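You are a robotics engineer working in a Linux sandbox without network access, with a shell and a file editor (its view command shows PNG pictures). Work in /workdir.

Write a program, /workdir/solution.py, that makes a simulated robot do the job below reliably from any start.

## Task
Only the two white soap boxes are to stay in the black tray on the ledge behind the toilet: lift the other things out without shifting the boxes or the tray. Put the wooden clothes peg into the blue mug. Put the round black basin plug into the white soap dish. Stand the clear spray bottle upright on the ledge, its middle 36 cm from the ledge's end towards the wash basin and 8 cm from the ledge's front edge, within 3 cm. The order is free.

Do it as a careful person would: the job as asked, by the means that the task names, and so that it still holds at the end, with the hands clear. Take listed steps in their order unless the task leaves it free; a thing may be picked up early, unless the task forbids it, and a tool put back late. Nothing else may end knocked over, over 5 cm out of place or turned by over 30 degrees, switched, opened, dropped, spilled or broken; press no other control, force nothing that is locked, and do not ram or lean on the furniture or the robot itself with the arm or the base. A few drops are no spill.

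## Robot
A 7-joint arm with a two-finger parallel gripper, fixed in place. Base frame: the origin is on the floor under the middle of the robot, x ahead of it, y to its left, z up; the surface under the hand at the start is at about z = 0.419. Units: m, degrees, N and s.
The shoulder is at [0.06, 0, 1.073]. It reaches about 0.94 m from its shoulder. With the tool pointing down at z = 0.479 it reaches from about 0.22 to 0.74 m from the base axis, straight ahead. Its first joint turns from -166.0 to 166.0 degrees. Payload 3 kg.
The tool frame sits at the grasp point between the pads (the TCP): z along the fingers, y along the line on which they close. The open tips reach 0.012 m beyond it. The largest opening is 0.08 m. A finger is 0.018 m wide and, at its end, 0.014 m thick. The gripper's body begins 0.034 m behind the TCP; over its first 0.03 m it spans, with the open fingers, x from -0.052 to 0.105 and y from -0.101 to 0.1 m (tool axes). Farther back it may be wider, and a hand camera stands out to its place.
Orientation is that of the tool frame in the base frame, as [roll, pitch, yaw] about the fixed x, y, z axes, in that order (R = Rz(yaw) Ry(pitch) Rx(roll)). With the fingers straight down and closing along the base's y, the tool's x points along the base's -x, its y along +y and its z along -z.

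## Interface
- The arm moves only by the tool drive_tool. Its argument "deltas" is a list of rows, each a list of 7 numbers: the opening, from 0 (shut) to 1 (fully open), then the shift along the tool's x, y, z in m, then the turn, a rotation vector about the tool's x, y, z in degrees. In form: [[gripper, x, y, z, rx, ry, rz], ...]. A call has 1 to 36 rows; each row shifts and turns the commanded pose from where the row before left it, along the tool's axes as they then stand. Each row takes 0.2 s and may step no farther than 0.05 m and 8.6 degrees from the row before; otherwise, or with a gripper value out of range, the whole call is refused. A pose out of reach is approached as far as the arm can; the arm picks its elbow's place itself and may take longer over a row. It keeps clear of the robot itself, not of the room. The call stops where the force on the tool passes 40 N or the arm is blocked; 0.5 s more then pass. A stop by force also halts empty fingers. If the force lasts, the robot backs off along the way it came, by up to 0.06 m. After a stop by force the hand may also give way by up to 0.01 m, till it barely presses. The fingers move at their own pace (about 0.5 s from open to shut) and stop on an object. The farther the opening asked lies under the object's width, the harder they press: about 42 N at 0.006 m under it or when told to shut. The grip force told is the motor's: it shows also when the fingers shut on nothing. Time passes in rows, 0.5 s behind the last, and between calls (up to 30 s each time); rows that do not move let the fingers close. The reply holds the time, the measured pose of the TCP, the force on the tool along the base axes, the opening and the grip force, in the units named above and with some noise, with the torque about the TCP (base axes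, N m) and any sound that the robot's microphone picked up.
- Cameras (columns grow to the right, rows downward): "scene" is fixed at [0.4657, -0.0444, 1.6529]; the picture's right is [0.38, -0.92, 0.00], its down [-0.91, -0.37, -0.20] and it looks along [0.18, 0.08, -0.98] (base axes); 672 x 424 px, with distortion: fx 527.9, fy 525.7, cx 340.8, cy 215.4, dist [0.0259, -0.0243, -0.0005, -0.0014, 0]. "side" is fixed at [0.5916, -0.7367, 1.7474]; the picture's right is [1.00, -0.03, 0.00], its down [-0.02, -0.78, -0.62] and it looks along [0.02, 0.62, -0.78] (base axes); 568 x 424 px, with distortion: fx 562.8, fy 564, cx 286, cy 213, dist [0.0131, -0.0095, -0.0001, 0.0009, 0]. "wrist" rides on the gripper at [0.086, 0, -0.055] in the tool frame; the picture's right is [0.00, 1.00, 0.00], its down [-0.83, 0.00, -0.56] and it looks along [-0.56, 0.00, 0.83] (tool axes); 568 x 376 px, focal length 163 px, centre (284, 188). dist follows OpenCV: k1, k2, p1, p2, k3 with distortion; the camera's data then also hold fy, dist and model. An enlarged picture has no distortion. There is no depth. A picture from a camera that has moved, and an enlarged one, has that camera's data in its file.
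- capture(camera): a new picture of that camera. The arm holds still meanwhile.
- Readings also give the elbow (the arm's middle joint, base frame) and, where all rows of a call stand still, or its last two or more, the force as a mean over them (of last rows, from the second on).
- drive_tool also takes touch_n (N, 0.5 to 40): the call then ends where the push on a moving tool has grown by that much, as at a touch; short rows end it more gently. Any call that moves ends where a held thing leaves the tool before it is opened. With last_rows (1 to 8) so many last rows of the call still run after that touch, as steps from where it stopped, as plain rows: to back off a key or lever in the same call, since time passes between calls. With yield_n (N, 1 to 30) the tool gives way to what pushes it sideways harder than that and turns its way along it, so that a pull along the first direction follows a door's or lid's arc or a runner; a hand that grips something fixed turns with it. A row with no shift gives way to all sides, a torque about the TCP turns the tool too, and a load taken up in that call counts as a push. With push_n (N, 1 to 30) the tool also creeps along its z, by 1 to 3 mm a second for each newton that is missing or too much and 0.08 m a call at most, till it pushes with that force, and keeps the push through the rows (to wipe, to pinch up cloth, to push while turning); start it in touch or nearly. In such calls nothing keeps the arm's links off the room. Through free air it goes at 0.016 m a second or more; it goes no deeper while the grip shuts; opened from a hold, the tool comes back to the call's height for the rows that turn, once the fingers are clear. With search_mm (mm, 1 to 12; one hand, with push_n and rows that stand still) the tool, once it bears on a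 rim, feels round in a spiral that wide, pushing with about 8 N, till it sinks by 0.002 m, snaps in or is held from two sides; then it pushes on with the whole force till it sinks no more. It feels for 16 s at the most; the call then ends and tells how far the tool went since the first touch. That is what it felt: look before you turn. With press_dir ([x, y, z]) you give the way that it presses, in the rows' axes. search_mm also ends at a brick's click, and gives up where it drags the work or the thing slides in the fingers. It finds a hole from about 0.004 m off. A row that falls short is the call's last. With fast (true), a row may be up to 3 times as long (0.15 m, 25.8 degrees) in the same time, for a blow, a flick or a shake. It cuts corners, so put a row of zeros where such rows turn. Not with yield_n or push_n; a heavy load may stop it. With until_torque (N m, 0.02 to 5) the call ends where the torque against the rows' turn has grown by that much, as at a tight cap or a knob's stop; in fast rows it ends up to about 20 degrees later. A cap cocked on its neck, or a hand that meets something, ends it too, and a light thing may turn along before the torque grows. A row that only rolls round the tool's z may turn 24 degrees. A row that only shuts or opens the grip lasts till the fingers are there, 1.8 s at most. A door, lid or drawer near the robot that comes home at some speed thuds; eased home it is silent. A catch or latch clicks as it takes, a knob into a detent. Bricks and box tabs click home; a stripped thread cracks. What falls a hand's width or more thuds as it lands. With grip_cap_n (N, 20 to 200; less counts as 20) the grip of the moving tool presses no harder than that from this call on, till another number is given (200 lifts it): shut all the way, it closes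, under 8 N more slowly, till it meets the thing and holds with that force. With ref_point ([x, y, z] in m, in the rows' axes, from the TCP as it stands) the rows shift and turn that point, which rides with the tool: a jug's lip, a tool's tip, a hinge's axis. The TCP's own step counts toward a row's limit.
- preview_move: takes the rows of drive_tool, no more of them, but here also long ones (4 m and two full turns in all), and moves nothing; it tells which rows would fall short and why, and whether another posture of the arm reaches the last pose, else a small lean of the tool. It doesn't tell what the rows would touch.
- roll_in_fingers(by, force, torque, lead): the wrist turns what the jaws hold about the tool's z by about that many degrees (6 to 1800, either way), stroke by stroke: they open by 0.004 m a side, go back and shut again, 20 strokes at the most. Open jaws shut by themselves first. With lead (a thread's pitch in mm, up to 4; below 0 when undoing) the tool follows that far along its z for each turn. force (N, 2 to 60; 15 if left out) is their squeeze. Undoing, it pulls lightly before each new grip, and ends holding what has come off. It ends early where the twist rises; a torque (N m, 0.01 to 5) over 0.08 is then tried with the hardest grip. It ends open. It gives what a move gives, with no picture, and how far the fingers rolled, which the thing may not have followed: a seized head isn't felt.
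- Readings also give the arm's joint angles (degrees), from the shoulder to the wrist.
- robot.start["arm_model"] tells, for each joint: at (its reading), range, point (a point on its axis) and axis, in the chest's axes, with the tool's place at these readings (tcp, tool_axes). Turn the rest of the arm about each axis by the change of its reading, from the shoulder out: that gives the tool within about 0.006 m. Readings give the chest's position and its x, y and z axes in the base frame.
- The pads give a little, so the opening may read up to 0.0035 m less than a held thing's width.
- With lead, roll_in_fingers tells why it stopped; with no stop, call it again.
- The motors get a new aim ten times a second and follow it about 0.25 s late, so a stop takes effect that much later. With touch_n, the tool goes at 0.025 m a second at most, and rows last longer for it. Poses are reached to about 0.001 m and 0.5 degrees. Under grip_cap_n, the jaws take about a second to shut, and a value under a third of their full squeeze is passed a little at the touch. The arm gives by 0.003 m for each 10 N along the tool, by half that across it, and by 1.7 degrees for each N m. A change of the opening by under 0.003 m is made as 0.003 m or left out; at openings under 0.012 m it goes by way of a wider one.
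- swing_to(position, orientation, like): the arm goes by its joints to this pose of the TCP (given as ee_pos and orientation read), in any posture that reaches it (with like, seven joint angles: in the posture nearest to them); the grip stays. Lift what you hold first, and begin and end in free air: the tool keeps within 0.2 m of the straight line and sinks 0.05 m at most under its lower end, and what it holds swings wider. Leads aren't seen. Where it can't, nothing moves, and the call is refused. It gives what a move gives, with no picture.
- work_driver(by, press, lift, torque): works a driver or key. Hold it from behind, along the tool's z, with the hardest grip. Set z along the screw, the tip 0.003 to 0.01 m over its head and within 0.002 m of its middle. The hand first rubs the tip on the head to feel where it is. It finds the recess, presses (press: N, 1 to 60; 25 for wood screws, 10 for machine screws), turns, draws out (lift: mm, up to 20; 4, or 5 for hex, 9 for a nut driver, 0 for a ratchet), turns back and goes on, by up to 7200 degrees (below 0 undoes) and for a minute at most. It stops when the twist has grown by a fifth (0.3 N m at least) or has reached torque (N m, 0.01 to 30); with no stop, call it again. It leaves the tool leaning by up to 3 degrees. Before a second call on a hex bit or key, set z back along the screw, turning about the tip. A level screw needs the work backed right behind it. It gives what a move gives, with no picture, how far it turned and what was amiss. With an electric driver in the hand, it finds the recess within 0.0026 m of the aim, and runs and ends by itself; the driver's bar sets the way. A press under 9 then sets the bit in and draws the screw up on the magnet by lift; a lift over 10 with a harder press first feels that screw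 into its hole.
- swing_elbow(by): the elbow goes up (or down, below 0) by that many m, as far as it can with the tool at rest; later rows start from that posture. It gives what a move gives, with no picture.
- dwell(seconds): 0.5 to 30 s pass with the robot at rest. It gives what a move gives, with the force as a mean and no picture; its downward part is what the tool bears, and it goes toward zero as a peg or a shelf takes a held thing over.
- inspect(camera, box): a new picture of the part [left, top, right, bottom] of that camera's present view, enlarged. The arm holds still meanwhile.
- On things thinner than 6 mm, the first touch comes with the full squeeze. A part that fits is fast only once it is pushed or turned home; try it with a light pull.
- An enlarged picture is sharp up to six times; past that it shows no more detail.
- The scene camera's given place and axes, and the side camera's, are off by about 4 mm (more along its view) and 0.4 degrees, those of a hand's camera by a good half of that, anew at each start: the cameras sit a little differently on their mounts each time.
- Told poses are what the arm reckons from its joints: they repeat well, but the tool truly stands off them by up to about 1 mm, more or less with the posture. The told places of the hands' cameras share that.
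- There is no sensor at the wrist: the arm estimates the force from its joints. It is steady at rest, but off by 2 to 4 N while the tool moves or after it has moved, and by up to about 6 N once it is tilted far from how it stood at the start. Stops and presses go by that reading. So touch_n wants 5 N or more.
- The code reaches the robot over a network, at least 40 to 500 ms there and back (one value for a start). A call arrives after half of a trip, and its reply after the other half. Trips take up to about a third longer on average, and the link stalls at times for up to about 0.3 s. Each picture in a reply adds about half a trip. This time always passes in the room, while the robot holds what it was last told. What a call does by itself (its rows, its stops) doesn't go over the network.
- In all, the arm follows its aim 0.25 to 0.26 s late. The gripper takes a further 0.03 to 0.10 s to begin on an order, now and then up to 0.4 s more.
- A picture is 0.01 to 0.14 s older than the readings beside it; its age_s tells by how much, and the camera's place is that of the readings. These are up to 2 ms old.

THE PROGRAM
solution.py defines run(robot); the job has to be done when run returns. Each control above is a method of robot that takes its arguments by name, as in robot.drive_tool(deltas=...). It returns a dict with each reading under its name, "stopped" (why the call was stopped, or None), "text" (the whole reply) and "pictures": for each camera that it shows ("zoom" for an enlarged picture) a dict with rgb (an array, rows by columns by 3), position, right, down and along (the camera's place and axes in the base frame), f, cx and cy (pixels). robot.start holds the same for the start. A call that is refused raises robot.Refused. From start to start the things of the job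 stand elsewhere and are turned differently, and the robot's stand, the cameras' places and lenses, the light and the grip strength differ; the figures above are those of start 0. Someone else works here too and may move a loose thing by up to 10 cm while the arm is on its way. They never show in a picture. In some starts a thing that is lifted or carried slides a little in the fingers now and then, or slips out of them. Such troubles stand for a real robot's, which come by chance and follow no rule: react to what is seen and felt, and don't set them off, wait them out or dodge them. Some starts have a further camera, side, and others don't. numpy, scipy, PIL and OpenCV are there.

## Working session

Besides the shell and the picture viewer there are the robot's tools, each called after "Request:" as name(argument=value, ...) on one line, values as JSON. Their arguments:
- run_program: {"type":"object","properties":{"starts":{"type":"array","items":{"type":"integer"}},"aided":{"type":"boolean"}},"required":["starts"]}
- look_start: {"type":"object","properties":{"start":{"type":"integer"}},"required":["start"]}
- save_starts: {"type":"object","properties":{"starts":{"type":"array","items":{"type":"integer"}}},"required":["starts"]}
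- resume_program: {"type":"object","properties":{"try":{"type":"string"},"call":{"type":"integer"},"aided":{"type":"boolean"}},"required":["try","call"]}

Start 0 reads:
time: 0.0
ee_pos: [0.4533, 0.0191, 0.9924]
orientation: [180.0, 0.0, -180.0]
force: [0.0, 0.0, 0.0]
torque: [0.0, 0.0, 0.0]
width: 0.0799
grip_force: 0.0
joint angles: [2.8, -20.5, 0.0, 152.9, 0.0, 47.6, 2.8]
elbow: [0.0268, -0.0021, 1.398]
chest position: [0.0, 0.0002, 1.073]
chest axes: [[1.0, -0.0002, 0.0], [0.0002, 1.0, 0.0], [0.0, 0.0, 1.0]]
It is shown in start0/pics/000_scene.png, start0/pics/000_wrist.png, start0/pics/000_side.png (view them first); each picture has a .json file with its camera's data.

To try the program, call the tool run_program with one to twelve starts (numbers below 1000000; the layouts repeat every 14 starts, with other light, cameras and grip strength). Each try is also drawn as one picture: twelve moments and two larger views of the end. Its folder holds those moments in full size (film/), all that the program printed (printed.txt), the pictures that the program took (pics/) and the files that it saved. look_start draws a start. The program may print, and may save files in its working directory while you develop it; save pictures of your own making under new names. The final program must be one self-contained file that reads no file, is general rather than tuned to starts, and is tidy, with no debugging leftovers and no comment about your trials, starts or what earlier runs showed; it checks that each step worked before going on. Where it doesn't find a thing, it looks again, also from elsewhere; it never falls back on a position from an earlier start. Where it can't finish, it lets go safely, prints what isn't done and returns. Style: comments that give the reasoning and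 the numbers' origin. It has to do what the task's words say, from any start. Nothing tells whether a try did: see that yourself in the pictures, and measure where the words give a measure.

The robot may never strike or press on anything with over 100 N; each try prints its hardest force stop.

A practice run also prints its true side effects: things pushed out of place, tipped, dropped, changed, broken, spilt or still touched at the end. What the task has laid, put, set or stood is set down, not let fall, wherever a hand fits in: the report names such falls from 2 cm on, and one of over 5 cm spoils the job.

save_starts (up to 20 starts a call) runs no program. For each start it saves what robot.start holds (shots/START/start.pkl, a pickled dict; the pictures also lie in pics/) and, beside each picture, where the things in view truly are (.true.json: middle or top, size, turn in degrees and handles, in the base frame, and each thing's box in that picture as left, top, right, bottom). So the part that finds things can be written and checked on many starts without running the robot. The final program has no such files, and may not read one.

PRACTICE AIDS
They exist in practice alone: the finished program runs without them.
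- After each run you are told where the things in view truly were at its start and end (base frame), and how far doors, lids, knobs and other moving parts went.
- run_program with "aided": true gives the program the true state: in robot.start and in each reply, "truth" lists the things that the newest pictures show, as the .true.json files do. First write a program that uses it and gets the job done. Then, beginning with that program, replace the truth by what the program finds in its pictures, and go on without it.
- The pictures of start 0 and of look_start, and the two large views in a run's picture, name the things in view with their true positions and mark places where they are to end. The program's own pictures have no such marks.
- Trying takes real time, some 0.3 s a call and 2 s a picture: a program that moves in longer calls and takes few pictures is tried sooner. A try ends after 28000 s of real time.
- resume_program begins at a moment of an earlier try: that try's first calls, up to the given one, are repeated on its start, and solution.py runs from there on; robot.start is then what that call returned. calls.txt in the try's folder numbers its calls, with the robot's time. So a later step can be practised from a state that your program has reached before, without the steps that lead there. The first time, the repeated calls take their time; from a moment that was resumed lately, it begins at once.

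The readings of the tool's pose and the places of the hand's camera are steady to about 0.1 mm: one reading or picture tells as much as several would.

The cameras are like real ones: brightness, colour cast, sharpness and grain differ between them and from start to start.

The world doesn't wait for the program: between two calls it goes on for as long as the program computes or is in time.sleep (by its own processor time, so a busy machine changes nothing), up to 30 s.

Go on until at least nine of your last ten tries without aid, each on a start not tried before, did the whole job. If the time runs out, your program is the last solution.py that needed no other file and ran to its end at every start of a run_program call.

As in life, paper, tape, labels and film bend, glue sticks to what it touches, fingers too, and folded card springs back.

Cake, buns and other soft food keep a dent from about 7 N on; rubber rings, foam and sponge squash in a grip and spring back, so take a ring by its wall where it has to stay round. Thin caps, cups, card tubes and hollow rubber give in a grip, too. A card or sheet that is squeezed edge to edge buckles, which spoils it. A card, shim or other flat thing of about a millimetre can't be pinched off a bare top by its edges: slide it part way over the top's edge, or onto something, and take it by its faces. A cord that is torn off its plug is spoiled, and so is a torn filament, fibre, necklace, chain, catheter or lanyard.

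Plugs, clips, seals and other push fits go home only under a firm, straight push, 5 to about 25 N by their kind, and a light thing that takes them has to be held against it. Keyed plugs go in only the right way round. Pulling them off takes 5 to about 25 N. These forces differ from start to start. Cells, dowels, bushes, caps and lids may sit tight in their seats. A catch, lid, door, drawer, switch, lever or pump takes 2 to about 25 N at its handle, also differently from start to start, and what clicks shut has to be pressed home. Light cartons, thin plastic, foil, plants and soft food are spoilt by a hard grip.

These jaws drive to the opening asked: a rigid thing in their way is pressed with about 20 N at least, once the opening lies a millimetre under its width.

```bash
cd /workdir; ls -laR . | head -50; cat start0/pics/*.json; python3 -c "import cv2, numpy, scipy, PIL; print(cv2.__version__, numpy.__version__, scipy.__version__, PIL.__version__)"; nproc; free -g; pip list 2>/dev/null
```

```text
.:
total 16
drwxr-xr-x  4 agent agent 4096 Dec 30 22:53 .
drwxr-xr-x 22 root  root  4096 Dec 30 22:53 ..
drwxr-xr-x  2 agent agent 4096 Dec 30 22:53 pics
drwxr-xr-x  3 agent agent 4096 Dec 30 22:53 start0

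./pics:
total 8
drwxr-xr-x 2 agent agent 4096 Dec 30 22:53 .
drwxr-xr-x 4 agent agent 4096 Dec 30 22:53 ..

./start0:
total 12
drwxr-xr-x 3 agent agent 4096 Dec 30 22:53 .
drwxr-xr-x 4 agent agent 4096 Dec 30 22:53 ..
drwxr-xr-x 2 agent agent 4096 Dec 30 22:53 pics

./start0/pics:
total 920
drwxr-xr-x 2 agent agent   4096 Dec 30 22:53 .
drwxr-xr-x 3 agent agent   4096 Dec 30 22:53 ..
-rw-r--r-- 1 agent agent    279 Jan  1  1970 000_scene.json
-rw-r--r-- 1 agent agent 369937 Jan  1  1970 000_scene.png
-rw-r--r-- 1 agent agent    277 Jan  1  1970 000_side.json
-rw-r--r-- 1 agent agent 302427 Jan  1  1970 000_side.png
-rw-r--r-- 1 agent agent    196 Jan  1  1970 000_wrist.json
-rw-r--r-- 1 agent agent 243037 Jan  1  1970 000_wrist.png
{"position": [0.4657, -0.0444, 1.6529], "right": [0.3825, -0.9239, 0.0], "down": [-0.9053, -0.3748, -0.1997], "along": [0.1845, 0.0764, -0.9799], "f": 527.9, "cx": 340.8, "cy": 215.4, "fy": 525.7, "dist": [0.0259, -0.0243, -0.0005, -0.0014, 0], "model": "radial", "age_s": 0.128}{"position": [0.5916, -0.7367, 1.7474], "right": [0.9996, -0.0294, 0.0], "down": [-0.023, -0.7805, -0.6247], "along": [0.0184, 0.6244, -0.7809], "f": 562.8, "cx": 286.0, "cy": 213.0, "fy": 564.0, "dist": [0.0131, -0.0095, -0.0001, 0.0009, 0], "model": "radial", "age_s": 0.135}{"position": [0.3676, 0.0185, 1.0476], "right": [-0.0001, 1.0, 0.0006], "down": [0.8271, -0.0003, 0.5621], "along": [0.5621, 0.0005, -0.8271], "f": 162.6, "cx": 284.0, "cy": 188.0, "age_s": 0.108}4.12.0 2.3.5 1.16.1 12.3.0
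2
               total        used        free      shared  buff/cache   available
Mem:               3           0           3           0           0           3
Swap:              0           0           0
```

View /workdir/start0/pics/000_scene.png

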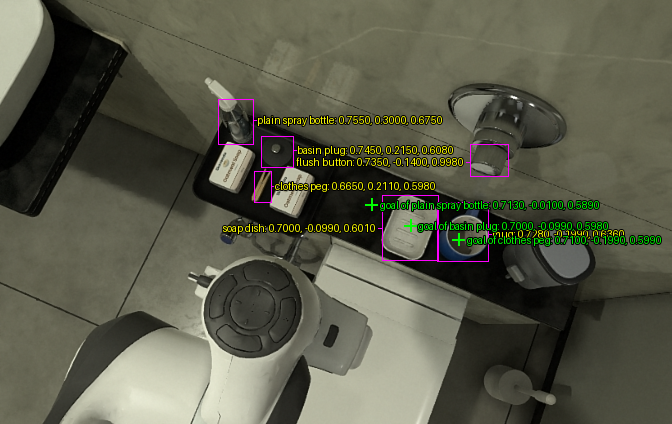

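View /workdir/start0/pics/000_wrist.png

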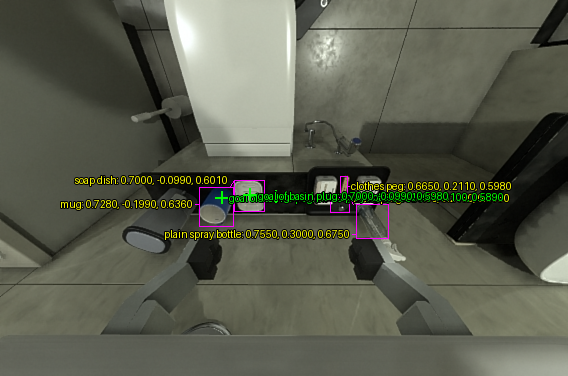

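View /workdir/start0/pics/000_side.png

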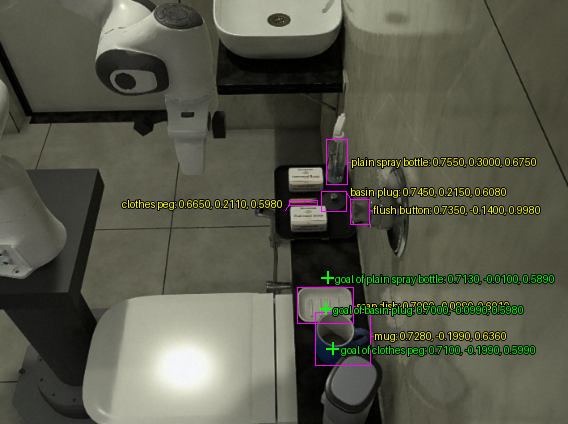

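Request:
save_starts(starts=[0,1,2,3,4,5,6,7,8,9,10,11,12,13,14,15,16,17,18,19])

```text
shots/0: start.pkl, pics/000_scene.true.json, pics/000_wrist.true.json, pics/000_side.true.json
shots/1: start.pkl, pics/000_scene.true.json, pics/000_wrist.true.json, pics/000_side.true.json
shots/2: start.pkl, pics/000_scene.true.json, pics/000_wrist.true.json, pics/000_side.true.json
shots/3: start.pkl, pics/000_scene.true.json, pics/000_wrist.true.json, pics/000_side.true.json
shots/4: start.pkl, pics/000_scene.true.json, pics/000_wrist.true.json, pics/000_side.true.json
shots/5: start.pkl, pics/000_scene.true.json, pics/000_wrist.true.json, pics/000_side.true.json
shots/6: start.pkl, pics/000_scene.true.json, pics/000_wrist.true.json, pics/000_side.true.json
shots/7: start.pkl, pics/000_scene.true.json, pics/000_wrist.true.json, pics/000_side.true.json
shots/8: start.pkl, pics/000_scene.true.json, pics/000_wrist.true.json, pics/000_side.true.json
shots/9: start.pkl, pics/000_scene.true.json, pics/000_wrist.true.json, pics/000_side.true.json
shots/10: start.pkl, pics/000_scene.true.json, pics/000_wrist.true.json, pics/000_side.true.json
shots/11: start.pkl, pics/000_scene.true.json, pics/000_wrist.true.json, pics/000_side.true.json
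shots/12: start.pkl, pics/000_scene.true.json, pics/000_wrist.true.json, pics/000_side.true.json
shots/13: start.pkl, pics/000_scene.true.json, pics/000_wrist.true.json, pics/000_side.true.json
shots/14: start.pkl, pics/000_scene.true.json, pics/000_wrist.true.json, pics/000_side.true.json
shots/15: start.pkl, pics/000_scene.true.json, pics/000_wrist.true.json, pics/000_side.true.json
shots/16: start.pkl, pics/000_scene.true.json, pics/000_wrist.true.json, pics/000_side.true.json
shots/17: start.pkl, pics/000_scene.true.json, pics/000_wrist.true.json, pics/000_side.true.json
shots/18: start.pkl, pics/000_scene.true.json, pics/000_wrist.true.json, pics/000_side.true.json
shots/19: start.pkl, pics/000_scene.true.json, pics/000_wrist.true.json, pics/000_side.true.json
```

```bash
cd /workdir; ls -R shots | head -40; cat shots/0/pics/*.true.json; python3 -c "
import pickle
d=pickle.load(open('shots/0/start.pkl','rb'))
for k,v in d.items():
    if k!='pictures': print(k,v)
    else:
        for c,p in v.items(): print(c,{a:(b if a!='rgb' else b.shape) for a,b in p.items()})
"
```

```text
shots:
0
1
10
11
12
13
14
15
16
17
18
19
2
3
4
5
6
7
8
9

shots/0:
pics
start.pkl

shots/0/pics:
000_scene.json
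000_scene.png
000_scene.true.json
000_side.json
000_side.png
000_side.true.json
000_wrist.json
000_wrist.png
000_wrist.true.json

shots/1:
pics
start.pkl
{"time_s": 0.0, "things": [{"name": "clothes peg", "centre": [0.665, 0.211, 0.598], "size": [0.072, 0.007, 0.01], "yaw": 0.0, "tilt": 0, "foot_top_z": [0.593, 0.603], "box": [254, 171, 271, 202]}, {"name": "mug", "centre": [0.728, -0.199, 0.636], "size": [0.116, 0.078, 0.095], "yaw": 0.0, "tilt": 0, "foot_top_z": [0.589, 0.684], "handles": [[0.781, -0.199, 0.644]], "box": [437, 202, 488, 261]}, {"name": "plain spray bottle", "centre": [0.755, 0.3, 0.675], "size": [0.048, 0.047, 0.164], "yaw": -110.0, "tilt": 0, "foot_top_z": [0.593, 0.757], "box": [218, 99, 253, 144]}, {"name": "toilet ledge", "top": [0.713, -0.11, 0.589], "size": [0.34, 0.14], "yaw": -90.0}, {"name": "basin plug", "centre": [0.745, 0.215, 0.608], "size": [0.066, 0.066, 0.03], "yaw": -90.0, "tilt": 0, "foot_top_z": [0.593, 0.623], "box": [261, 136, 293, 167]}, {"name": "soap dish", "centre": [0.7, -0.099, 0.601], "size": [0.125, 0.09, 0.024], "yaw": 0.0, "tilt": 0, "foot_top_z": [0.589, 0.613], "box": [382, 195, 438, 260]}, {"name": "flush button", "centre": [0.735, -0.14, 0.998], "handles": [[0.719, -0.14, 0.998]], "moves": "slides", "axis": [1.0, 0.0, 0.0], "now": -0.0, "shut_open": [0.0, 0.012], "box": [470, 144, 508, 176]}]}{"time_s": 0.0, "things": [{"name": "clothes peg", "centre": [0.665, 0.211, 0.598], "size": [0.072, 0.007, 0.01], "yaw": 0.0, "tilt": 0, "foot_top_z": [0.593, 0.603], "box": [289, 200, 317, 205]}, {"name": "mug", "centre": [0.728, -0.199, 0.636], "size": [0.116, 0.078, 0.095], "yaw": 0.0, "tilt": 0, "foot_top_z": [0.589, 0.684], "handles": [[0.781, -0.199, 0.644]], "box": [315, 312, 370, 365]}, {"name": "plain spray bottle", "centre":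 [0.755, 0.3, 0.675], "size": [0.048, 0.047, 0.164], "yaw": -110.0, "tilt": 0, "foot_top_z": [0.593, 0.757], "box": [326, 139, 347, 184]}, {"name": "toilet ledge", "top": [0.713, -0.11, 0.589], "size": [0.34, 0.14], "yaw": -90.0}, {"name": "basin plug", "centre": [0.745, 0.215, 0.608], "size": [0.066, 0.066, 0.03], "yaw": -90.0, "tilt": 0, "foot_top_z": [0.593, 0.623], "box": [321, 191, 346, 211]}, {"name": "soap dish", "centre": [0.7, -0.099, 0.601], "size": [0.125, 0.09, 0.024], "yaw": 0.0, "tilt": 0, "foot_top_z": [0.589, 0.613], "box": [297, 287, 353, 323]}, {"name": "flush button", "centre": [0.735, -0.14, 0.998], "handles": [[0.719, -0.14, 0.998]], "moves": "slides", "axis": [1.0, 0.0, 0.0], "now": -0.0, "shut_open": [0.0, 0.012], "box": [350, 199, 369, 224]}]}{"time_s": 0.0, "things": [{"name": "clothes peg", "centre": [0.665, 0.211, 0.598], "size": [0.072, 0.007, 0.01], "yaw": 0.0, "tilt": 0, "foot_top_z": [0.593, 0.603], "box": [340, 176, 347, 195]}, {"name": "mug", "centre": [0.728, -0.199, 0.636], "size": [0.116, 0.078, 0.095], "yaw": 0.0, "tilt": 0, "foot_top_z": [0.589, 0.684], "handles": [[0.781, -0.199, 0.644]], "box": [199, 187, 233, 226]}, {"name": "plain spray bottle", "centre": [0.755, 0.3, 0.675], "size": [0.048, 0.047, 0.164], "yaw": -110.0, "tilt": 0, "foot_top_z": [0.593, 0.757], "box": [356, 204, 388, 238]}, {"name": "toilet ledge", "top": [0.713, -0.11, 0.589], "size": [0.34, 0.14], "yaw": -90.0}, {"name": "basin plug", "centre": [0.745, 0.215, 0.608], "size": [0.066, 0.066, 0.03], "yaw": -90.0, "tilt": 0, "foot_top_z": [0.593, 0.623], "box": [330, 197, 349, 212]}, {"name": "soap dish", "centre": [0.7, -0.099, 0.601], "size": [0.125, 0.09, 0.024], "yaw": 0.0, "tilt": 0, "foot_top_z": [0.589, 0.613], "box": [234, 180, 264, 211]}, {"name": "flush button",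 "centre": [0.735, -0.14, 0.998], "handles": [[0.719, -0.14, 0.998]], "moves": "slides", "axis": [1.0, 0.0, 0.0], "now": -0.0, "shut_open": [0.0, 0.012]}]}stopped None
text time: 0.0
ee_pos: [0.4533, 0.0191, 0.9924]
orientation: [180.0, 0.0, -180.0]
force: [0.0, 0.0, 0.0]
torque: [0.0, 0.0, 0.0]
width: 0.0799
grip_force: 0.0
joint angles: [2.8, -20.5, 0.0, 152.9, 0.0, 47.6, 2.8]
elbow: [0.0268, -0.0021, 1.398]
chest position: [0.0, 0.0002, 1.073]
chest axes: [[1.0, -0.0002, 0.0], [0.0002, 1.0, 0.0], [0.0, 0.0, 1.0]]
time 0.0
ee_pos [0.4533, 0.0191, 0.9924]
orientation [180.0, 0.0, -180.0]
force [0.0, 0.0, 0.0]
torque [0.0, 0.0, 0.0]
width 0.0799
grip_force 0.0
joint angles [2.8, -20.5, 0.0, 152.9, 0.0, 47.6, 2.8]
elbow [0.0268, -0.0021, 1.398]
chest position [0.0, 0.0002, 1.073]
chest axes [[1.0, -0.0002, 0.0], [0.0002, 1.0, 0.0], [0.0, 0.0, 1.0]]
scene {'position': array([ 0.4657, -0.0444,  1.6529]), 'right': array([ 0.3825, -0.9239,  0.    ]), 'down': array([-0.9053, -0.3748, -0.1997]), 'along': array([ 0.1845,  0.0764, -0.9799]), 'f': 527.9, 'cx': 340.8, 'cy': 215.4, 'fy': 525.7, 'dist': array([ 0.0259, -0.0243, -0.0005, -0.0014,  0.    ]), 'model': 'radial', 'age_s': 0.128, 'rgb': (424, 672, 3)}
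wrist {'position': array([0.3676, 0.0185, 1.0476]), 'right': array([-1.e-04,  1.e+00,  6.e-04]), 'down': array([ 8.271e-01, -3.000e-04,  5.621e-01]), 'along': array([ 5.621e-01,  5.000e-04, -8.271e-01]), 'f': 162.6, 'cx': 284.0, 'cy': 188.0, 'age_s': 0.108, 'rgb': (376, 568, 3)}
side {'position': array([ 0.5916, -0.7367,  1.7474]), 'right': array([ 0.9996, -0.0294,  0.    ]), 'down': array([-0.023 , -0.7805, -0.6247]), 'along': array([ 0.0184,  0.6244, -0.7809]), 'f': 562.8, 'cx': 286.0, 'cy': 213.0, 'fy': 564.0, 'dist': array([ 0.0131, -0.0095, -0.0001,  0.0009,  0.    ]), 'model': 'radial', 'age_s': 0.135, 'rgb': (424, 568, 3)}
arm_model {'at': [2.77, -20.45, 0.04, 152.91, 0.03, 47.59, 2.79], 'range': [[-164.0, 164.0], [-99.0, 99.0], [-164.0, 164.0], [6.0, 174.0], [-164.0, 164.0], [-33.0, 179.0], [-209.0, 119.0]], 'point': [[0.06, 0.0, 0.0], [0.06, 0.0, 0.0], [-0.0503, -0.0053, 0.2961], [0.0269, -0.0015, 0.3249], [0.3655, 0.015, 0.1266], [0.3655, 0.015, 0.1266], [0.4533, 0.0193, 0.0195]], 'axis': [[0.0, 0.0, 1.0], [-0.0482, 0.9988, 0.0], [-0.3491, -0.0169, 0.9369], [-0.0489, 0.9988, -0.0003], [0.7369, 0.0359, -0.6751], [-0.0486, 0.9988, 0.0001], [-0.0008, 0.0001, -1.0]], 'slides': [False, False, False, False, False, False, False], 'tcp': [0.4532, 0.0193, -0.0805], 'tool_axes': [[-1.0, 0.0001, 0.0008], [0.0001, 1.0, 0.0001], [-0.0008, 0.0001, -1.0]]}
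```

```bash
cd /workdir; cat > tr.py <<'E'
import json,glob,pickle,sys
for s in range(20):
    d=pickle.load(open(f'shots/{s}/start.pkl','rb'))
    T={}
    for f in glob.glob(f'shots/{s}/pics/*.true.json'):
        for t in json.load(open(f))['things']: T[t['name']]=t
    print(s,d['ee_pos'],d['orientation'],list(d['pictures']),d['chest position'], [ (c,p['rgb'].shape[:2],round(p['f'])) for c,p in d['pictures'].items()])
    for n,t in sorted(T.items()):
        print('    ',n,t.get('centre',t.get('top')),t.get('size'),t.get('yaw'),t.get('foot_top_z'),t.get('handles',''))
E
python3 tr.py
```

```text
0 [0.4533, 0.0191, 0.9924] [180.0, 0.0, -180.0] ['scene', 'wrist', 'side'] [0.0, 0.0002, 1.073] [('scene', (424, 672), 528), ('wrist', (376, 568), 163), ('side', (424, 568), 563)]
     basin plug [0.745, 0.215, 0.608] [0.066, 0.066, 0.03] -90.0 [0.593, 0.623] 
     clothes peg [0.665, 0.211, 0.598] [0.072, 0.007, 0.01] 0.0 [0.593, 0.603] 
     flush button [0.735, -0.14, 0.998] None None None [[0.719, -0.14, 0.998]]
     mug [0.728, -0.199, 0.636] [0.116, 0.078, 0.095] 0.0 [0.589, 0.684] [[0.781, -0.199, 0.644]]
     plain spray bottle [0.755, 0.3, 0.675] [0.048, 0.047, 0.164] -110.0 [0.593, 0.757] 
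     soap dish [0.7, -0.099, 0.601] [0.125, 0.09, 0.024] 0.0 [0.589, 0.613] 
     toilet ledge [0.713, -0.11, 0.589] [0.34, 0.14] -90.0 None 
1 [0.468, 0.06, 0.9341] [-180.0, 0.0, -179.8] ['scene', 'wrist', 'side'] [-0.0, -0.0001, 1.0728] [('scene', (424, 672), 570), ('wrist', (376, 568), 163), ('side', (424, 568), 563)]
     basin plug [0.41, 0.714, 0.608] [0.066, 0.066, 0.03] -45.0 [0.593, 0.623] 
     clothes peg [0.356, 0.655, 0.598] [0.072, 0.007, 0.01] 45.0 [0.593, 0.603] 
     dispenser lid [0.793, 0.304, 0.771] [0.113, 0.087, 0.014] -80.0 [0.765, 0.778] 
     flush button [0.654, 0.456, 0.998] None None None [[0.643, 0.445, 0.998]]
     mug [0.692, 0.408, 0.636] [0.116, 0.078, 0.095] 45.0 [0.589, 0.684] [[0.73, 0.446, 0.644]]
     plain spray bottle [0.357, 0.781, 0.675] [0.048, 0.047, 0.164] -65.0 [0.593, 0.757] 
     soap dish [0.602, 0.459, 0.601] [0.125, 0.09, 0.024] 45.0 [0.589, 0.613] 
     toilet ledge [0.617, 0.462, 0.589] [0.34, 0.14] -45.0 None 
2 [0.5168, 0.2156, 0.9665] [180.0, 0.0, 180.0] ['scene', 'wrist', 'side'] [-0.0001, -0.0, 1.0731] [('scene', (424, 672), 569), ('wrist', (376, 568), 163), ('side', (424, 568), 530)]
     basin plug [0.745, 0.215, 0.608] [0.066, 0.066, 0.03] -90.0 [0.593, 0.623] 
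     beige jaw [0.661, 0.219, 0.598] None None None 
     clothes peg [0.665, 0.211, 0.598] [0.072, 0.007, 0.01] 0.0 [0.593, 0.603] 
     flush button [0.735, -0.14, 0.998] None None None [[0.719, -0.14, 0.998]]
     mug [0.728, -0.209, 0.636] [0.116, 0.078, 0.095] 0.0 [0.589, 0.684] [[0.781, -0.209, 0.644]]
     plain spray bottle [0.755, 0.3, 0.675] [0.048, 0.047, 0.164] -110.0 [0.593, 0.757] 
     plain spray head [0.757, 0.305, 0.699] [0.064, 0.028, 0.197] -110.0 [0.601, 0.798] 
     plain spray trigger [0.764, 0.323, 0.767] None None None [[0.766, 0.329, 0.759]]
     soap box [0.675, 0.148, 0.61] [0.092, 0.062, 0.034] 0.0 [0.593, 0.627] 
     soap dish [0.7, -0.109, 0.601] [0.125, 0.09, 0.024] 0.0 [0.589, 0.613] 
     toilet ledge [0.713, -0.11, 0.589] [0.34, 0.14] -90.0 None 
     tray [0.692, 0.217, 0.597] [0.255, 0.205, 0.016] -90.0 [0.589, 0.605] 
3 [0.4849, -0.0061, 0.9493] [180.0, 0.0, -180.0] ['scene', 'wrist', 'side'] [0.0001, 0.0001, 1.0731] [('scene', (424, 672), 432), ('wrist', (376, 568), 163), ('side', (424, 568), 563)]
     basin plug [0.845, 0.165, 0.608] [0.066, 0.066, 0.03] -90.0 [0.593, 0.623] 
     clothes peg [0.765, 0.161, 0.598] [0.072, 0.007, 0.01] 0.0 [0.593, 0.603] 
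     flush button [0.835, -0.19, 0.998] None None None [[0.819, -0.19, 0.998]]
     mug [0.828, -0.293, 0.636] [0.116, 0.078, 0.095] 0.0 [0.589, 0.684] [[0.881, -0.293, 0.644]]
     plain spray bottle [0.855, 0.25, 0.675] [0.048, 0.047, 0.164] -110.0 [0.593, 0.757] 
     soap dish [0.789, -0.194, 0.601] [0.125, 0.09, 0.024] 180.0 [0.589, 0.613] 
     toilet ledge [0.813, -0.16, 0.589] [0.34, 0.14] -90.0 None 
4 [0.516, 0.2167, 0.9772] [180.0, 0.0, 180.0] ['scene', 'wrist', 'side'] [0.0, 0.0001, 1.073] [('scene', (424, 672), 388), ('wrist', (376, 568), 163), ('side', (424, 568), 563)]
     basin plug [0.745, 0.265, 0.608] [0.066, 0.066, 0.03] -90.0 [0.593, 0.623] 
     beige jaw [0.662, 0.269, 0.598] None None None 
     clothes peg [0.665, 0.261, 0.598] [0.072, 0.007, 0.01] 0.0 [0.593, 0.603] 
     flush button [0.735, -0.09, 0.998] None None None [[0.719, -0.09, 0.998]]
     mug [0.703, -0.18, 0.636] [0.116, 0.078, 0.095] 0.0 [0.589, 0.684] [[0.756, -0.18, 0.644]]
     plain spray bottle [0.755, 0.35, 0.675] [0.048, 0.047, 0.164] -110.0 [0.593, 0.757] 
     plain spray head [0.757, 0.355, 0.699] [0.064, 0.028, 0.197] -110.0 [0.601, 0.798] 
     plain spray trigger [0.764, 0.373, 0.767] None None None [[0.766, 0.379, 0.759]]
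     soap box [0.675, 0.332, 0.61] [0.092, 0.062, 0.034] 0.0 [0.593, 0.627] 
     soap dish [0.675, -0.08, 0.601] [0.125, 0.09, 0.024] 0.0 [0.589, 0.613] 
     toilet ledge [0.713, -0.06, 0.589] [0.34, 0.14] -90.0 None 
     tray [0.692, 0.267, 0.597] [0.255, 0.205, 0.016] -90.0 [0.589, 0.605] 
5 [0.5289, 0.1751, 0.9694] [179.8, 0.0, 179.7] ['scene', 'wrist', 'side'] [0.0001, 0.0001, 1.073] [('scene', (424, 672), 559), ('wrist', (376, 568), 163), ('side', (424, 568), 563)]
     basin plug [0.375, 0.679, 0.608] [0.066, 0.066, 0.03] -45.0 [0.593, 0.623] 
     clothes peg [0.321, 0.62, 0.598] [0.072, 0.007, 0.01] 45.0 [0.593, 0.603] 
     dispenser key [0.715, 0.222, 0.639] None None None [[0.709, 0.221, 0.639]]
     dispenser lid [0.76, 0.23, 0.771] [0.113, 0.087, 0.014] -80.0 [0.765, 0.778] 
     flush button [0.618, 0.42, 0.998] None None None [[0.607, 0.409, 0.998]]
     mug [0.66, 0.334, 0.636] [0.116, 0.078, 0.095] 45.0 [0.589, 0.684] [[0.698, 0.372, 0.644]]
     plain spray bottle [0.322, 0.746, 0.675] [0.048, 0.047, 0.164] -65.0 [0.593, 0.757] 
     soap dish [0.569, 0.385, 0.601] [0.125, 0.09, 0.024] 45.0 [0.589, 0.613] 
     toilet ledge [0.582, 0.427, 0.589] [0.34, 0.14] -45.0 None 
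     wall soap dispenser [0.753, 0.228, 0.677] [0.107, 0.097, 0.175] -80.0 [0.589, 0.764] 
6 [0.3174, 0.367, 0.9573] [180.0, 0.0, 180.0] ['scene', 'wrist', 'side'] [-0.0001, 0.0, 1.0732] [('scene', (424, 672), 570), ('wrist', (376, 568), 163), ('side', (424, 568), 563)]
     basin plug [0.745, 0.215, 0.608] [0.066, 0.066, 0.03] -90.0 [0.593, 0.623] 
     clothes peg [0.665, 0.211, 0.598] [0.072, 0.007, 0.01] 0.0 [0.593, 0.603] 
     mug [0.701, -0.23, 0.636] [0.116, 0.078, 0.095] 0.0 [0.589, 0.684] [[0.755, -0.23, 0.644]]
     plain spray bottle [0.755, 0.3, 0.675] [0.048, 0.047, 0.164] -110.0 [0.593, 0.757] 
     soap dish [0.731, -0.119, 0.601] [0.125, 0.09, 0.024] -15.0 [0.589, 0.613] 
     toilet ledge [0.714, -0.11, 0.589] [0.34, 0.14] -90.0 None 
7 [0.4811, 0.0626, 0.9135] [180.0, 0.0, -180.0] ['scene', 'wrist', 'side'] [0.0002, -0.0001, 1.0731] [('scene', (424, 672), 444), ('wrist', (376, 568), 163), ('side', (424, 568), 563)]
     basin plug [0.41, 0.714, 0.608] [0.066, 0.066, 0.03] -45.0 [0.593, 0.623] 
     clothes peg [0.356, 0.655, 0.598] [0.072, 0.007, 0.01] 45.0 [0.593, 0.603] 
     dispenser key [0.753, 0.26, 0.639] None None None [[0.747, 0.259, 0.639]]
     dispenser lid [0.798, 0.268, 0.771] [0.113, 0.087, 0.014] -80.0 [0.765, 0.778] 
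     flush button [0.654, 0.456, 0.998] None None None [[0.643, 0.445, 0.998]]
     mug [0.72, 0.396, 0.636] [0.116, 0.078, 0.095] -132.0 [0.589, 0.684] [[0.683, 0.357, 0.644]]
     plain spray bottle [0.357, 0.781, 0.675] [0.048, 0.047, 0.164] -65.0 [0.593, 0.757] 
     soap dish [0.607, 0.424, 0.601] [0.125, 0.09, 0.024] 45.0 [0.589, 0.613] 
     toilet ledge [0.617, 0.462, 0.589] [0.34, 0.14] -45.0 None 
8 [0.3332, 0.3547, 0.9509] [-179.9, -0.1, -179.9] ['scene', 'wrist', 'side'] [-0.0001, 0.0001, 1.0731] [('scene', (424, 672), 399), ('wrist', (376, 568), 163), ('side', (424, 568), 563)]
     basin plug [0.795, 0.215, 0.608] [0.066, 0.066, 0.03] -90.0 [0.593, 0.623] 
     clothes peg [0.715, 0.211, 0.598] [0.072, 0.007, 0.01] 0.0 [0.593, 0.603] 
     mug [0.778, -0.265, 0.636] [0.116, 0.078, 0.095] 0.0 [0.589, 0.684] [[0.831, -0.265, 0.644]]
     plain spray bottle [0.805, 0.3, 0.675] [0.048, 0.047, 0.164] -110.0 [0.593, 0.757] 
     soap dish [0.75, -0.128, 0.601] [0.125, 0.09, 0.024] 95.0 [0.589, 0.613] 
     toilet ledge [0.763, -0.11, 0.589] [0.34, 0.14] -90.0 None 
9 [0.3694, -0.3419, 0.9763] [-180.0, 0.0, 180.0] ['scene', 'wrist', 'side'] [-0.0001, -0.0001, 1.073] [('scene', (424, 672), 438), ('wrist', (376, 568), 163), ('side', (424, 568), 563)]
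     basin plug [0.679, -0.375, 0.608] [0.066, 0.066, 0.03] -135.0 [0.593, 0.623] 
     clothes peg [0.62, -0.321, 0.598] [0.072, 0.007, 0.01] -45.0 [0.593, 0.603] 
     flush button [0.42, -0.618, 0.998] None None None [[0.409, -0.607, 0.998]]
     mug [0.333, -0.696, 0.636] [0.116, 0.078, 0.095] -45.0 [0.589, 0.684] [[0.371, -0.734, 0.644]]
     plain spray bottle [0.746, -0.322, 0.675] [0.048, 0.047, 0.164] -155.0 [0.593, 0.757] 
     plain spray head [0.751, -0.319, 0.699] [0.064, 0.028, 0.197] -155.0 [0.601, 0.798] 
     soap box [0.582, -0.373, 0.61] [0.092, 0.062, 0.034] -45.0 [0.593, 0.627] 
     soap dish [0.406, -0.59, 0.601] [0.125, 0.09, 0.024] -1.0 [0.589, 0.613] 
     toilet ledge [0.427, -0.582, 0.589] [0.34, 0.14] -135.0 None 
10 [0.2413, 0.444, 0.9719] [180.0, 0.0, -179.9] ['scene', 'wrist', 'side'] [0.0, -0.0002, 1.0731] [('scene', (424, 672), 449), ('wrist', (376, 568), 163), ('side', (424, 568), 563)]
     basin plug [0.41, 0.714, 0.608] [0.066, 0.066, 0.03] -45.0 [0.593, 0.623] 
     beige jaw [0.348, 0.658, 0.598] None None None 
     clothes peg [0.356, 0.655, 0.598] [0.072, 0.007, 0.01] 45.0 [0.593, 0.603] 
     flush button [0.654, 0.456, 0.998] None None None [[0.643, 0.445, 0.998]]
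     mug [0.693, 0.408, 0.636] [0.116, 0.078, 0.095] 45.0 [0.589, 0.684] [[0.731, 0.445, 0.644]]
     plain spray bottle [0.357, 0.781, 0.675] [0.048, 0.047, 0.164] -65.0 [0.593, 0.757] 
     plain spray head [0.354, 0.787, 0.699] [0.064, 0.028, 0.197] -65.0 [0.601, 0.798] 
     plain spray trigger [0.346, 0.804, 0.767] None None None [[0.344, 0.81, 0.759]]
     soap box [0.408, 0.617, 0.61] [0.092, 0.062, 0.034] 45.0 [0.593, 0.627] 
     soap dish [0.602, 0.458, 0.601] [0.125, 0.09, 0.024] 45.0 [0.589, 0.613] 
     toilet ledge [0.617, 0.462, 0.589] [0.34, 0.14] -45.0 None 
11 [0.46, 0.2887, 0.9734] [180.0, 0.0, -179.9] ['scene', 'wrist', 'side'] [0.0001, 0.0002, 1.0732] [('scene', (424, 672), 570), ('wrist', (376, 568), 163), ('side', (424, 568), 563)]
     basin plug [0.795, 0.215, 0.608] [0.066, 0.066, 0.03] -90.0 [0.593, 0.623] 
     clothes peg [0.715, 0.211, 0.598] [0.072, 0.007, 0.01] 0.0 [0.593, 0.603] 
     mug [0.778, -0.257, 0.636] [0.116, 0.078, 0.095] 0.0 [0.589, 0.684] [[0.832, -0.257, 0.644]]
     plain spray bottle [0.805, 0.3, 0.675] [0.048, 0.047, 0.164] -110.0 [0.593, 0.757] 
     plain spray head [0.807, 0.306, 0.699] [0.064, 0.028, 0.197] -110.0 [0.601, 0.798] 
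     plain spray trigger [0.814, 0.324, 0.767] None None None [[0.816, 0.329, 0.759]]
     soap box [0.725, 0.282, 0.61] [0.092, 0.062, 0.034] 0.0 [0.593, 0.627] 
     soap dish [0.717, -0.122, 0.601] [0.125, 0.09, 0.024] 92.0 [0.589, 0.613] 
     toilet ledge [0.764, -0.11, 0.589] [0.34, 0.14] -90.0 None 
12 [0.2921, 0.4678, 0.9586] [-180.0, 0.0, 180.0] ['scene', 'wrist', 'side'] [0.0001, 0.0001, 1.073] [('scene', (424, 672), 570), ('wrist', (376, 568), 163), ('side', (424, 568), 516)]
     basin plug [0.551, 0.432, 0.608] [0.066, 0.066, 0.03] -45.0 [0.593, 0.623] 
     beige jaw [0.49, 0.375, 0.598] None None None 
     clothes peg [0.497, 0.372, 0.598] [0.072, 0.007, 0.01] 45.0 [0.593, 0.603] 
     mug [0.831, 0.128, 0.636] [0.116, 0.078, 0.095] 45.0 [0.589, 0.684] [[0.869, 0.165, 0.644]]
     plain spray bottle [0.498, 0.499, 0.675] [0.048, 0.047, 0.164] -65.0 [0.593, 0.757] 
     plain spray head [0.496, 0.504, 0.699] [0.064, 0.028, 0.197] -65.0 [0.601, 0.798] 
     plain spray trigger [0.488, 0.521, 0.767] None None None [[0.485, 0.527, 0.759]]
     soap box [0.454, 0.429, 0.61] [0.092, 0.062, 0.034] 45.0 [0.593, 0.627] 
     soap dish [0.741, 0.178, 0.601] [0.125, 0.09, 0.024] 45.0 [0.589, 0.613] 
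     toilet ledge [0.759, 0.18, 0.589] [0.34, 0.14] -45.0 None 
     tray [0.512, 0.395, 0.597] [0.255, 0.205, 0.016] -45.0 [0.589, 0.605] 
13 [0.223, 0.4227, 0.9373] [180.0, 0.0, -179.9] ['scene', 'wrist', 'side'] [0.0001, -0.0, 1.0731] [('scene', (424, 672), 437), ('wrist', (376, 568), 163), ('side', (424, 568), 563)]
     basin plug [0.551, 0.432, 0.608] [0.066, 0.066, 0.03] -45.0 [0.593, 0.623] 
     beige jaw [0.49, 0.375, 0.598] None None None 
     clothes peg [0.497, 0.372, 0.598] [0.072, 0.007, 0.01] 45.0 [0.593, 0.603] 
     mug [0.831, 0.128, 0.636] [0.116, 0.078, 0.095] 45.0 [0.589, 0.684] [[0.869, 0.165, 0.644]]
     plain spray bottle [0.498, 0.499, 0.675] [0.048, 0.047, 0.164] -65.0 [0.593, 0.757] 
     plain spray head [0.496, 0.504, 0.699] [0.064, 0.028, 0.197] -65.0 [0.601, 0.798] 
     plain spray trigger [0.488, 0.521, 0.767] None None None [[0.485, 0.527, 0.759]]
     soap box [0.454, 0.429, 0.61] [0.092, 0.062, 0.034] 45.0 [0.593, 0.627] 
     soap dish [0.741, 0.178, 0.601] [0.125, 0.09, 0.024] 45.0 [0.589, 0.613] 
     toilet ledge [0.759, 0.18, 0.589] [0.34, 0.14] -45.0 None 
14 [0.3991, 0.3588, 0.9172] [-180.0, 0.0, 180.0] ['scene', 'wrist', 'side'] [0.0, 0.0, 1.0731] [('scene', (424, 672), 570), ('wrist', (376, 568), 163), ('side', (424, 568), 563)]
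     basin plug [0.745, 0.215, 0.608] [0.066, 0.066, 0.03] -90.0 [0.593, 0.623] 
     beige jaw [0.661, 0.219, 0.598] None None None 
     clothes peg [0.665, 0.211, 0.598] [0.072, 0.007, 0.01] 0.0 [0.593, 0.603] 
     mug [0.728, -0.199, 0.636] [0.116, 0.078, 0.095] 0.0 [0.589, 0.684] [[0.782, -0.199, 0.644]]
     plain spray bottle [0.755, 0.3, 0.675] [0.048, 0.047, 0.164] -110.0 [0.593, 0.757] 
     plain spray head [0.757, 0.306, 0.699] [0.064, 0.028, 0.197] -110.0 [0.601, 0.798] 
     plain spray trigger [0.764, 0.324, 0.767] None None None [[0.766, 0.329, 0.759]]
     soap box [0.675, 0.282, 0.61] [0.092, 0.062, 0.034] 0.0 [0.593, 0.627] 
     soap dish [0.7, -0.099, 0.601] [0.125, 0.09, 0.024] 0.0 [0.589, 0.613] 
     toilet ledge [0.714, -0.11, 0.589] [0.34, 0.14] -90.0 None 
15 [0.5487, 0.0442, 0.9617] [-180.0, 0.0, 180.0] ['scene', 'wrist', 'side'] [0.0001, -0.0001, 1.0732] [('scene', (424, 672), 542), ('wrist', (376, 568), 163), ('side', (424, 568), 563)]
     basin plug [0.41, 0.714, 0.608] [0.066, 0.066, 0.03] -45.0 [0.593, 0.623] 
     clothes peg [0.356, 0.655, 0.598] [0.072, 0.007, 0.01] 45.0 [0.593, 0.603] 
     dispenser lid [0.793, 0.304, 0.771] [0.113, 0.087, 0.014] -80.0 [0.765, 0.778] 
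     flush button [0.654, 0.456, 0.998] None None None [[0.643, 0.445, 0.998]]
     mug [0.692, 0.408, 0.636] [0.116, 0.078, 0.095] 45.0 [0.589, 0.684] [[0.73, 0.446, 0.644]]
     plain spray bottle [0.357, 0.781, 0.675] [0.048, 0.047, 0.164] -65.0 [0.593, 0.757] 
     soap dish [0.602, 0.459, 0.601] [0.125, 0.09, 0.024] 45.0 [0.589, 0.613] 
     squeegee [0.919, -0.155, 0.812] [0.25, 0.18, 0.025] 43.0 [0.8, 0.825] [[0.942, -0.18, 0.812]]
     toilet ledge [0.617, 0.462, 0.589] [0.34, 0.14] -45.0 None 
16 [0.4699, 0.1314, 0.963] [-180.0, 0.0, 180.0] ['scene', 'wrist', 'side'] [-0.0001, 0.0002, 1.073] [('scene', (424, 672), 441), ('wrist', (376, 568), 163), ('side', (424, 568), 526)]
     basin plug [0.745, 0.215, 0.608] [0.066, 0.066, 0.03] -90.0 [0.593, 0.623] 
     beige jaw [0.661, 0.219, 0.598] None None None 
     clothes peg [0.665, 0.211, 0.598] [0.072, 0.007, 0.01] 0.0 [0.593, 0.603] 
     flush button [0.735, -0.14, 0.998] None None None [[0.719, -0.14, 0.998]]
     mug [0.728, -0.209, 0.636] [0.116, 0.078, 0.095] 0.0 [0.589, 0.684] [[0.781, -0.209, 0.644]]
     plain spray bottle [0.755, 0.3, 0.675] [0.048, 0.047, 0.164] -110.0 [0.593, 0.757] 
     plain spray head [0.757, 0.305, 0.699] [0.064, 0.028, 0.197] -110.0 [0.601, 0.798] 
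     soap box [0.675, 0.282, 0.61] [0.092, 0.062, 0.034] 0.0 [0.593, 0.627] 
     soap dish [0.7, -0.109, 0.601] [0.125, 0.09, 0.024] 0.0 [0.589, 0.613] 
     toilet ledge [0.713, -0.11, 0.589] [0.34, 0.14] -90.0 None 
     tray [0.692, 0.217, 0.597] [0.255, 0.205, 0.016] -90.0 [0.589, 0.605] 
17 [0.4667, 0.1031, 0.9386] [-179.9, -0.1, 179.9] ['scene', 'wrist', 'side'] [-0.0001, -0.0, 1.073] [('scene', (424, 672), 570), ('wrist', (376, 568), 163), ('side', (424, 568), 563)]
     basin plug [0.845, 0.165, 0.608] [0.066, 0.066, 0.03] -90.0 [0.593, 0.623] 
     clothes peg [0.765, 0.161, 0.598] [0.072, 0.007, 0.01] 0.0 [0.593, 0.603] 
     mug [0.828, -0.293, 0.636] [0.116, 0.078, 0.095] 0.0 [0.589, 0.684] [[0.881, -0.293, 0.644]]
     plain spray bottle [0.855, 0.25, 0.675] [0.048, 0.047, 0.164] -110.0 [0.593, 0.757] 
     plain spray head [0.857, 0.255, 0.699] [0.064, 0.028, 0.197] -110.0 [0.601, 0.798] 
     soap dish [0.789, -0.194, 0.601] [0.125, 0.09, 0.024] 180.0 [0.589, 0.613] 
     toilet ledge [0.813, -0.16, 0.589] [0.34, 0.14] -90.0 None 
18 [0.4548, 0.1685, 0.8962] [180.0, 0.0, -180.0] ['scene', 'wrist', 'side'] [-0.0001, -0.0001, 1.0728] [('scene', (424, 672), 455), ('wrist', (376, 568), 163), ('side', (424, 568), 553)]
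     basin plug [0.745, 0.265, 0.608] [0.066, 0.066, 0.03] -90.0 [0.593, 0.623] 
     beige jaw [0.661, 0.269, 0.598] None None None 
     clothes peg [0.665, 0.261, 0.598] [0.072, 0.007, 0.01] 0.0 [0.593, 0.603] 
     flush button [0.735, -0.09, 0.998] None None None [[0.719, -0.09, 0.998]]
     mug [0.703, -0.18, 0.636] [0.116, 0.078, 0.095] 0.0 [0.589, 0.684] [[0.757, -0.18, 0.644]]
     plain spray bottle [0.755, 0.35, 0.675] [0.048, 0.047, 0.164] -110.0 [0.593, 0.757] 
     plain spray head [0.757, 0.356, 0.699] [0.064, 0.028, 0.197] -110.0 [0.601, 0.798] 
     plain spray trigger [0.764, 0.374, 0.767] None None None [[0.766, 0.379, 0.759]]
     soap box [0.675, 0.332, 0.61] [0.092, 0.062, 0.034] 0.0 [0.593, 0.627] 
     soap dish [0.675, -0.08, 0.601] [0.125, 0.09, 0.024] 0.0 [0.589, 0.613] 
     toilet ledge [0.714, -0.06, 0.589] [0.34, 0.14] -90.0 None 
     tray [0.692, 0.267, 0.597] [0.255, 0.205, 0.016] -90.0 [0.589, 0.605] 
19 [0.284, 0.3715, 0.9708] [-180.0, 0.0, -180.0] ['scene', 'wrist', 'side'] [-0.0, -0.0, 1.0729] [('scene', (424, 672), 461), ('wrist', (376, 568), 163), ('side', (424, 568), 563)]
     basin plug [0.374, 0.679, 0.608] [0.066, 0.066, 0.03] -45.0 [0.593, 0.623] 
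     clothes peg [0.32, 0.62, 0.598] [0.072, 0.007, 0.01] 45.0 [0.593, 0.603] 
     flush button [0.618, 0.421, 0.998] None None None [[0.607, 0.41, 0.998]]
     mug [0.66, 0.335, 0.636] [0.116, 0.078, 0.095] 45.0 [0.589, 0.684] [[0.697, 0.373, 0.644]]
     plain spray bottle [0.321, 0.746, 0.675] [0.048, 0.047, 0.164] -65.0 [0.593, 0.757] 
     plain spray head [0.319, 0.752, 0.699] [0.064, 0.028, 0.197] -65.0 [0.601, 0.798] 
     plain spray trigger [0.311, 0.769, 0.767] None None None [[0.308, 0.774, 0.759]]
     soap box [0.372, 0.582, 0.61] [0.092, 0.062, 0.034] 45.0 [0.593, 0.627] 
     soap dish [0.569, 0.386, 0.601] [0.125, 0.09, 0.024] 45.0 [0.589, 0.613] 
     toilet ledge [0.582, 0.427, 0.589] [0.34, 0.14] -45.0 None 
```

```bash
cd /workdir; mkdir -p v; cat > mont.py <<'E'
import pickle,sys,cv2,numpy as np
cam=sys.argv[1]; ss=[int(a) for a in sys.argv[3:]]
ims=[]
for s in ss:
    d=pickle.load(open(f'shots/{s}/start.pkl','rb'))
    im=d['pictures'][cam]['rgb'] if cam in d['pictures'] else np.zeros((424,672,3),np.uint8)
    c=np.zeros((424,672,3),np.uint8); c[:im.shape[0],:im.shape[1]]=im[:424,:672]
    cv2.putText(c,str(s),(5,25),0,0.9,(255,255,0),2)
    ims.append(c)
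while len(ims)%3: ims.append(np.zeros_like(ims[0]))
M=np.vstack([np.hstack(ims[i:i+3]) for i in range(0,len(ims),3)])
cv2.imwrite(sys.argv[2],M[...,::-1])
E
python3 mont.py scene v/a.png 0 1 2 3 4 5 6 7 8; python3 mont.py scene v/b.png 9 10 11 12 13 14 15 16 17
```

```text
(no output)
```

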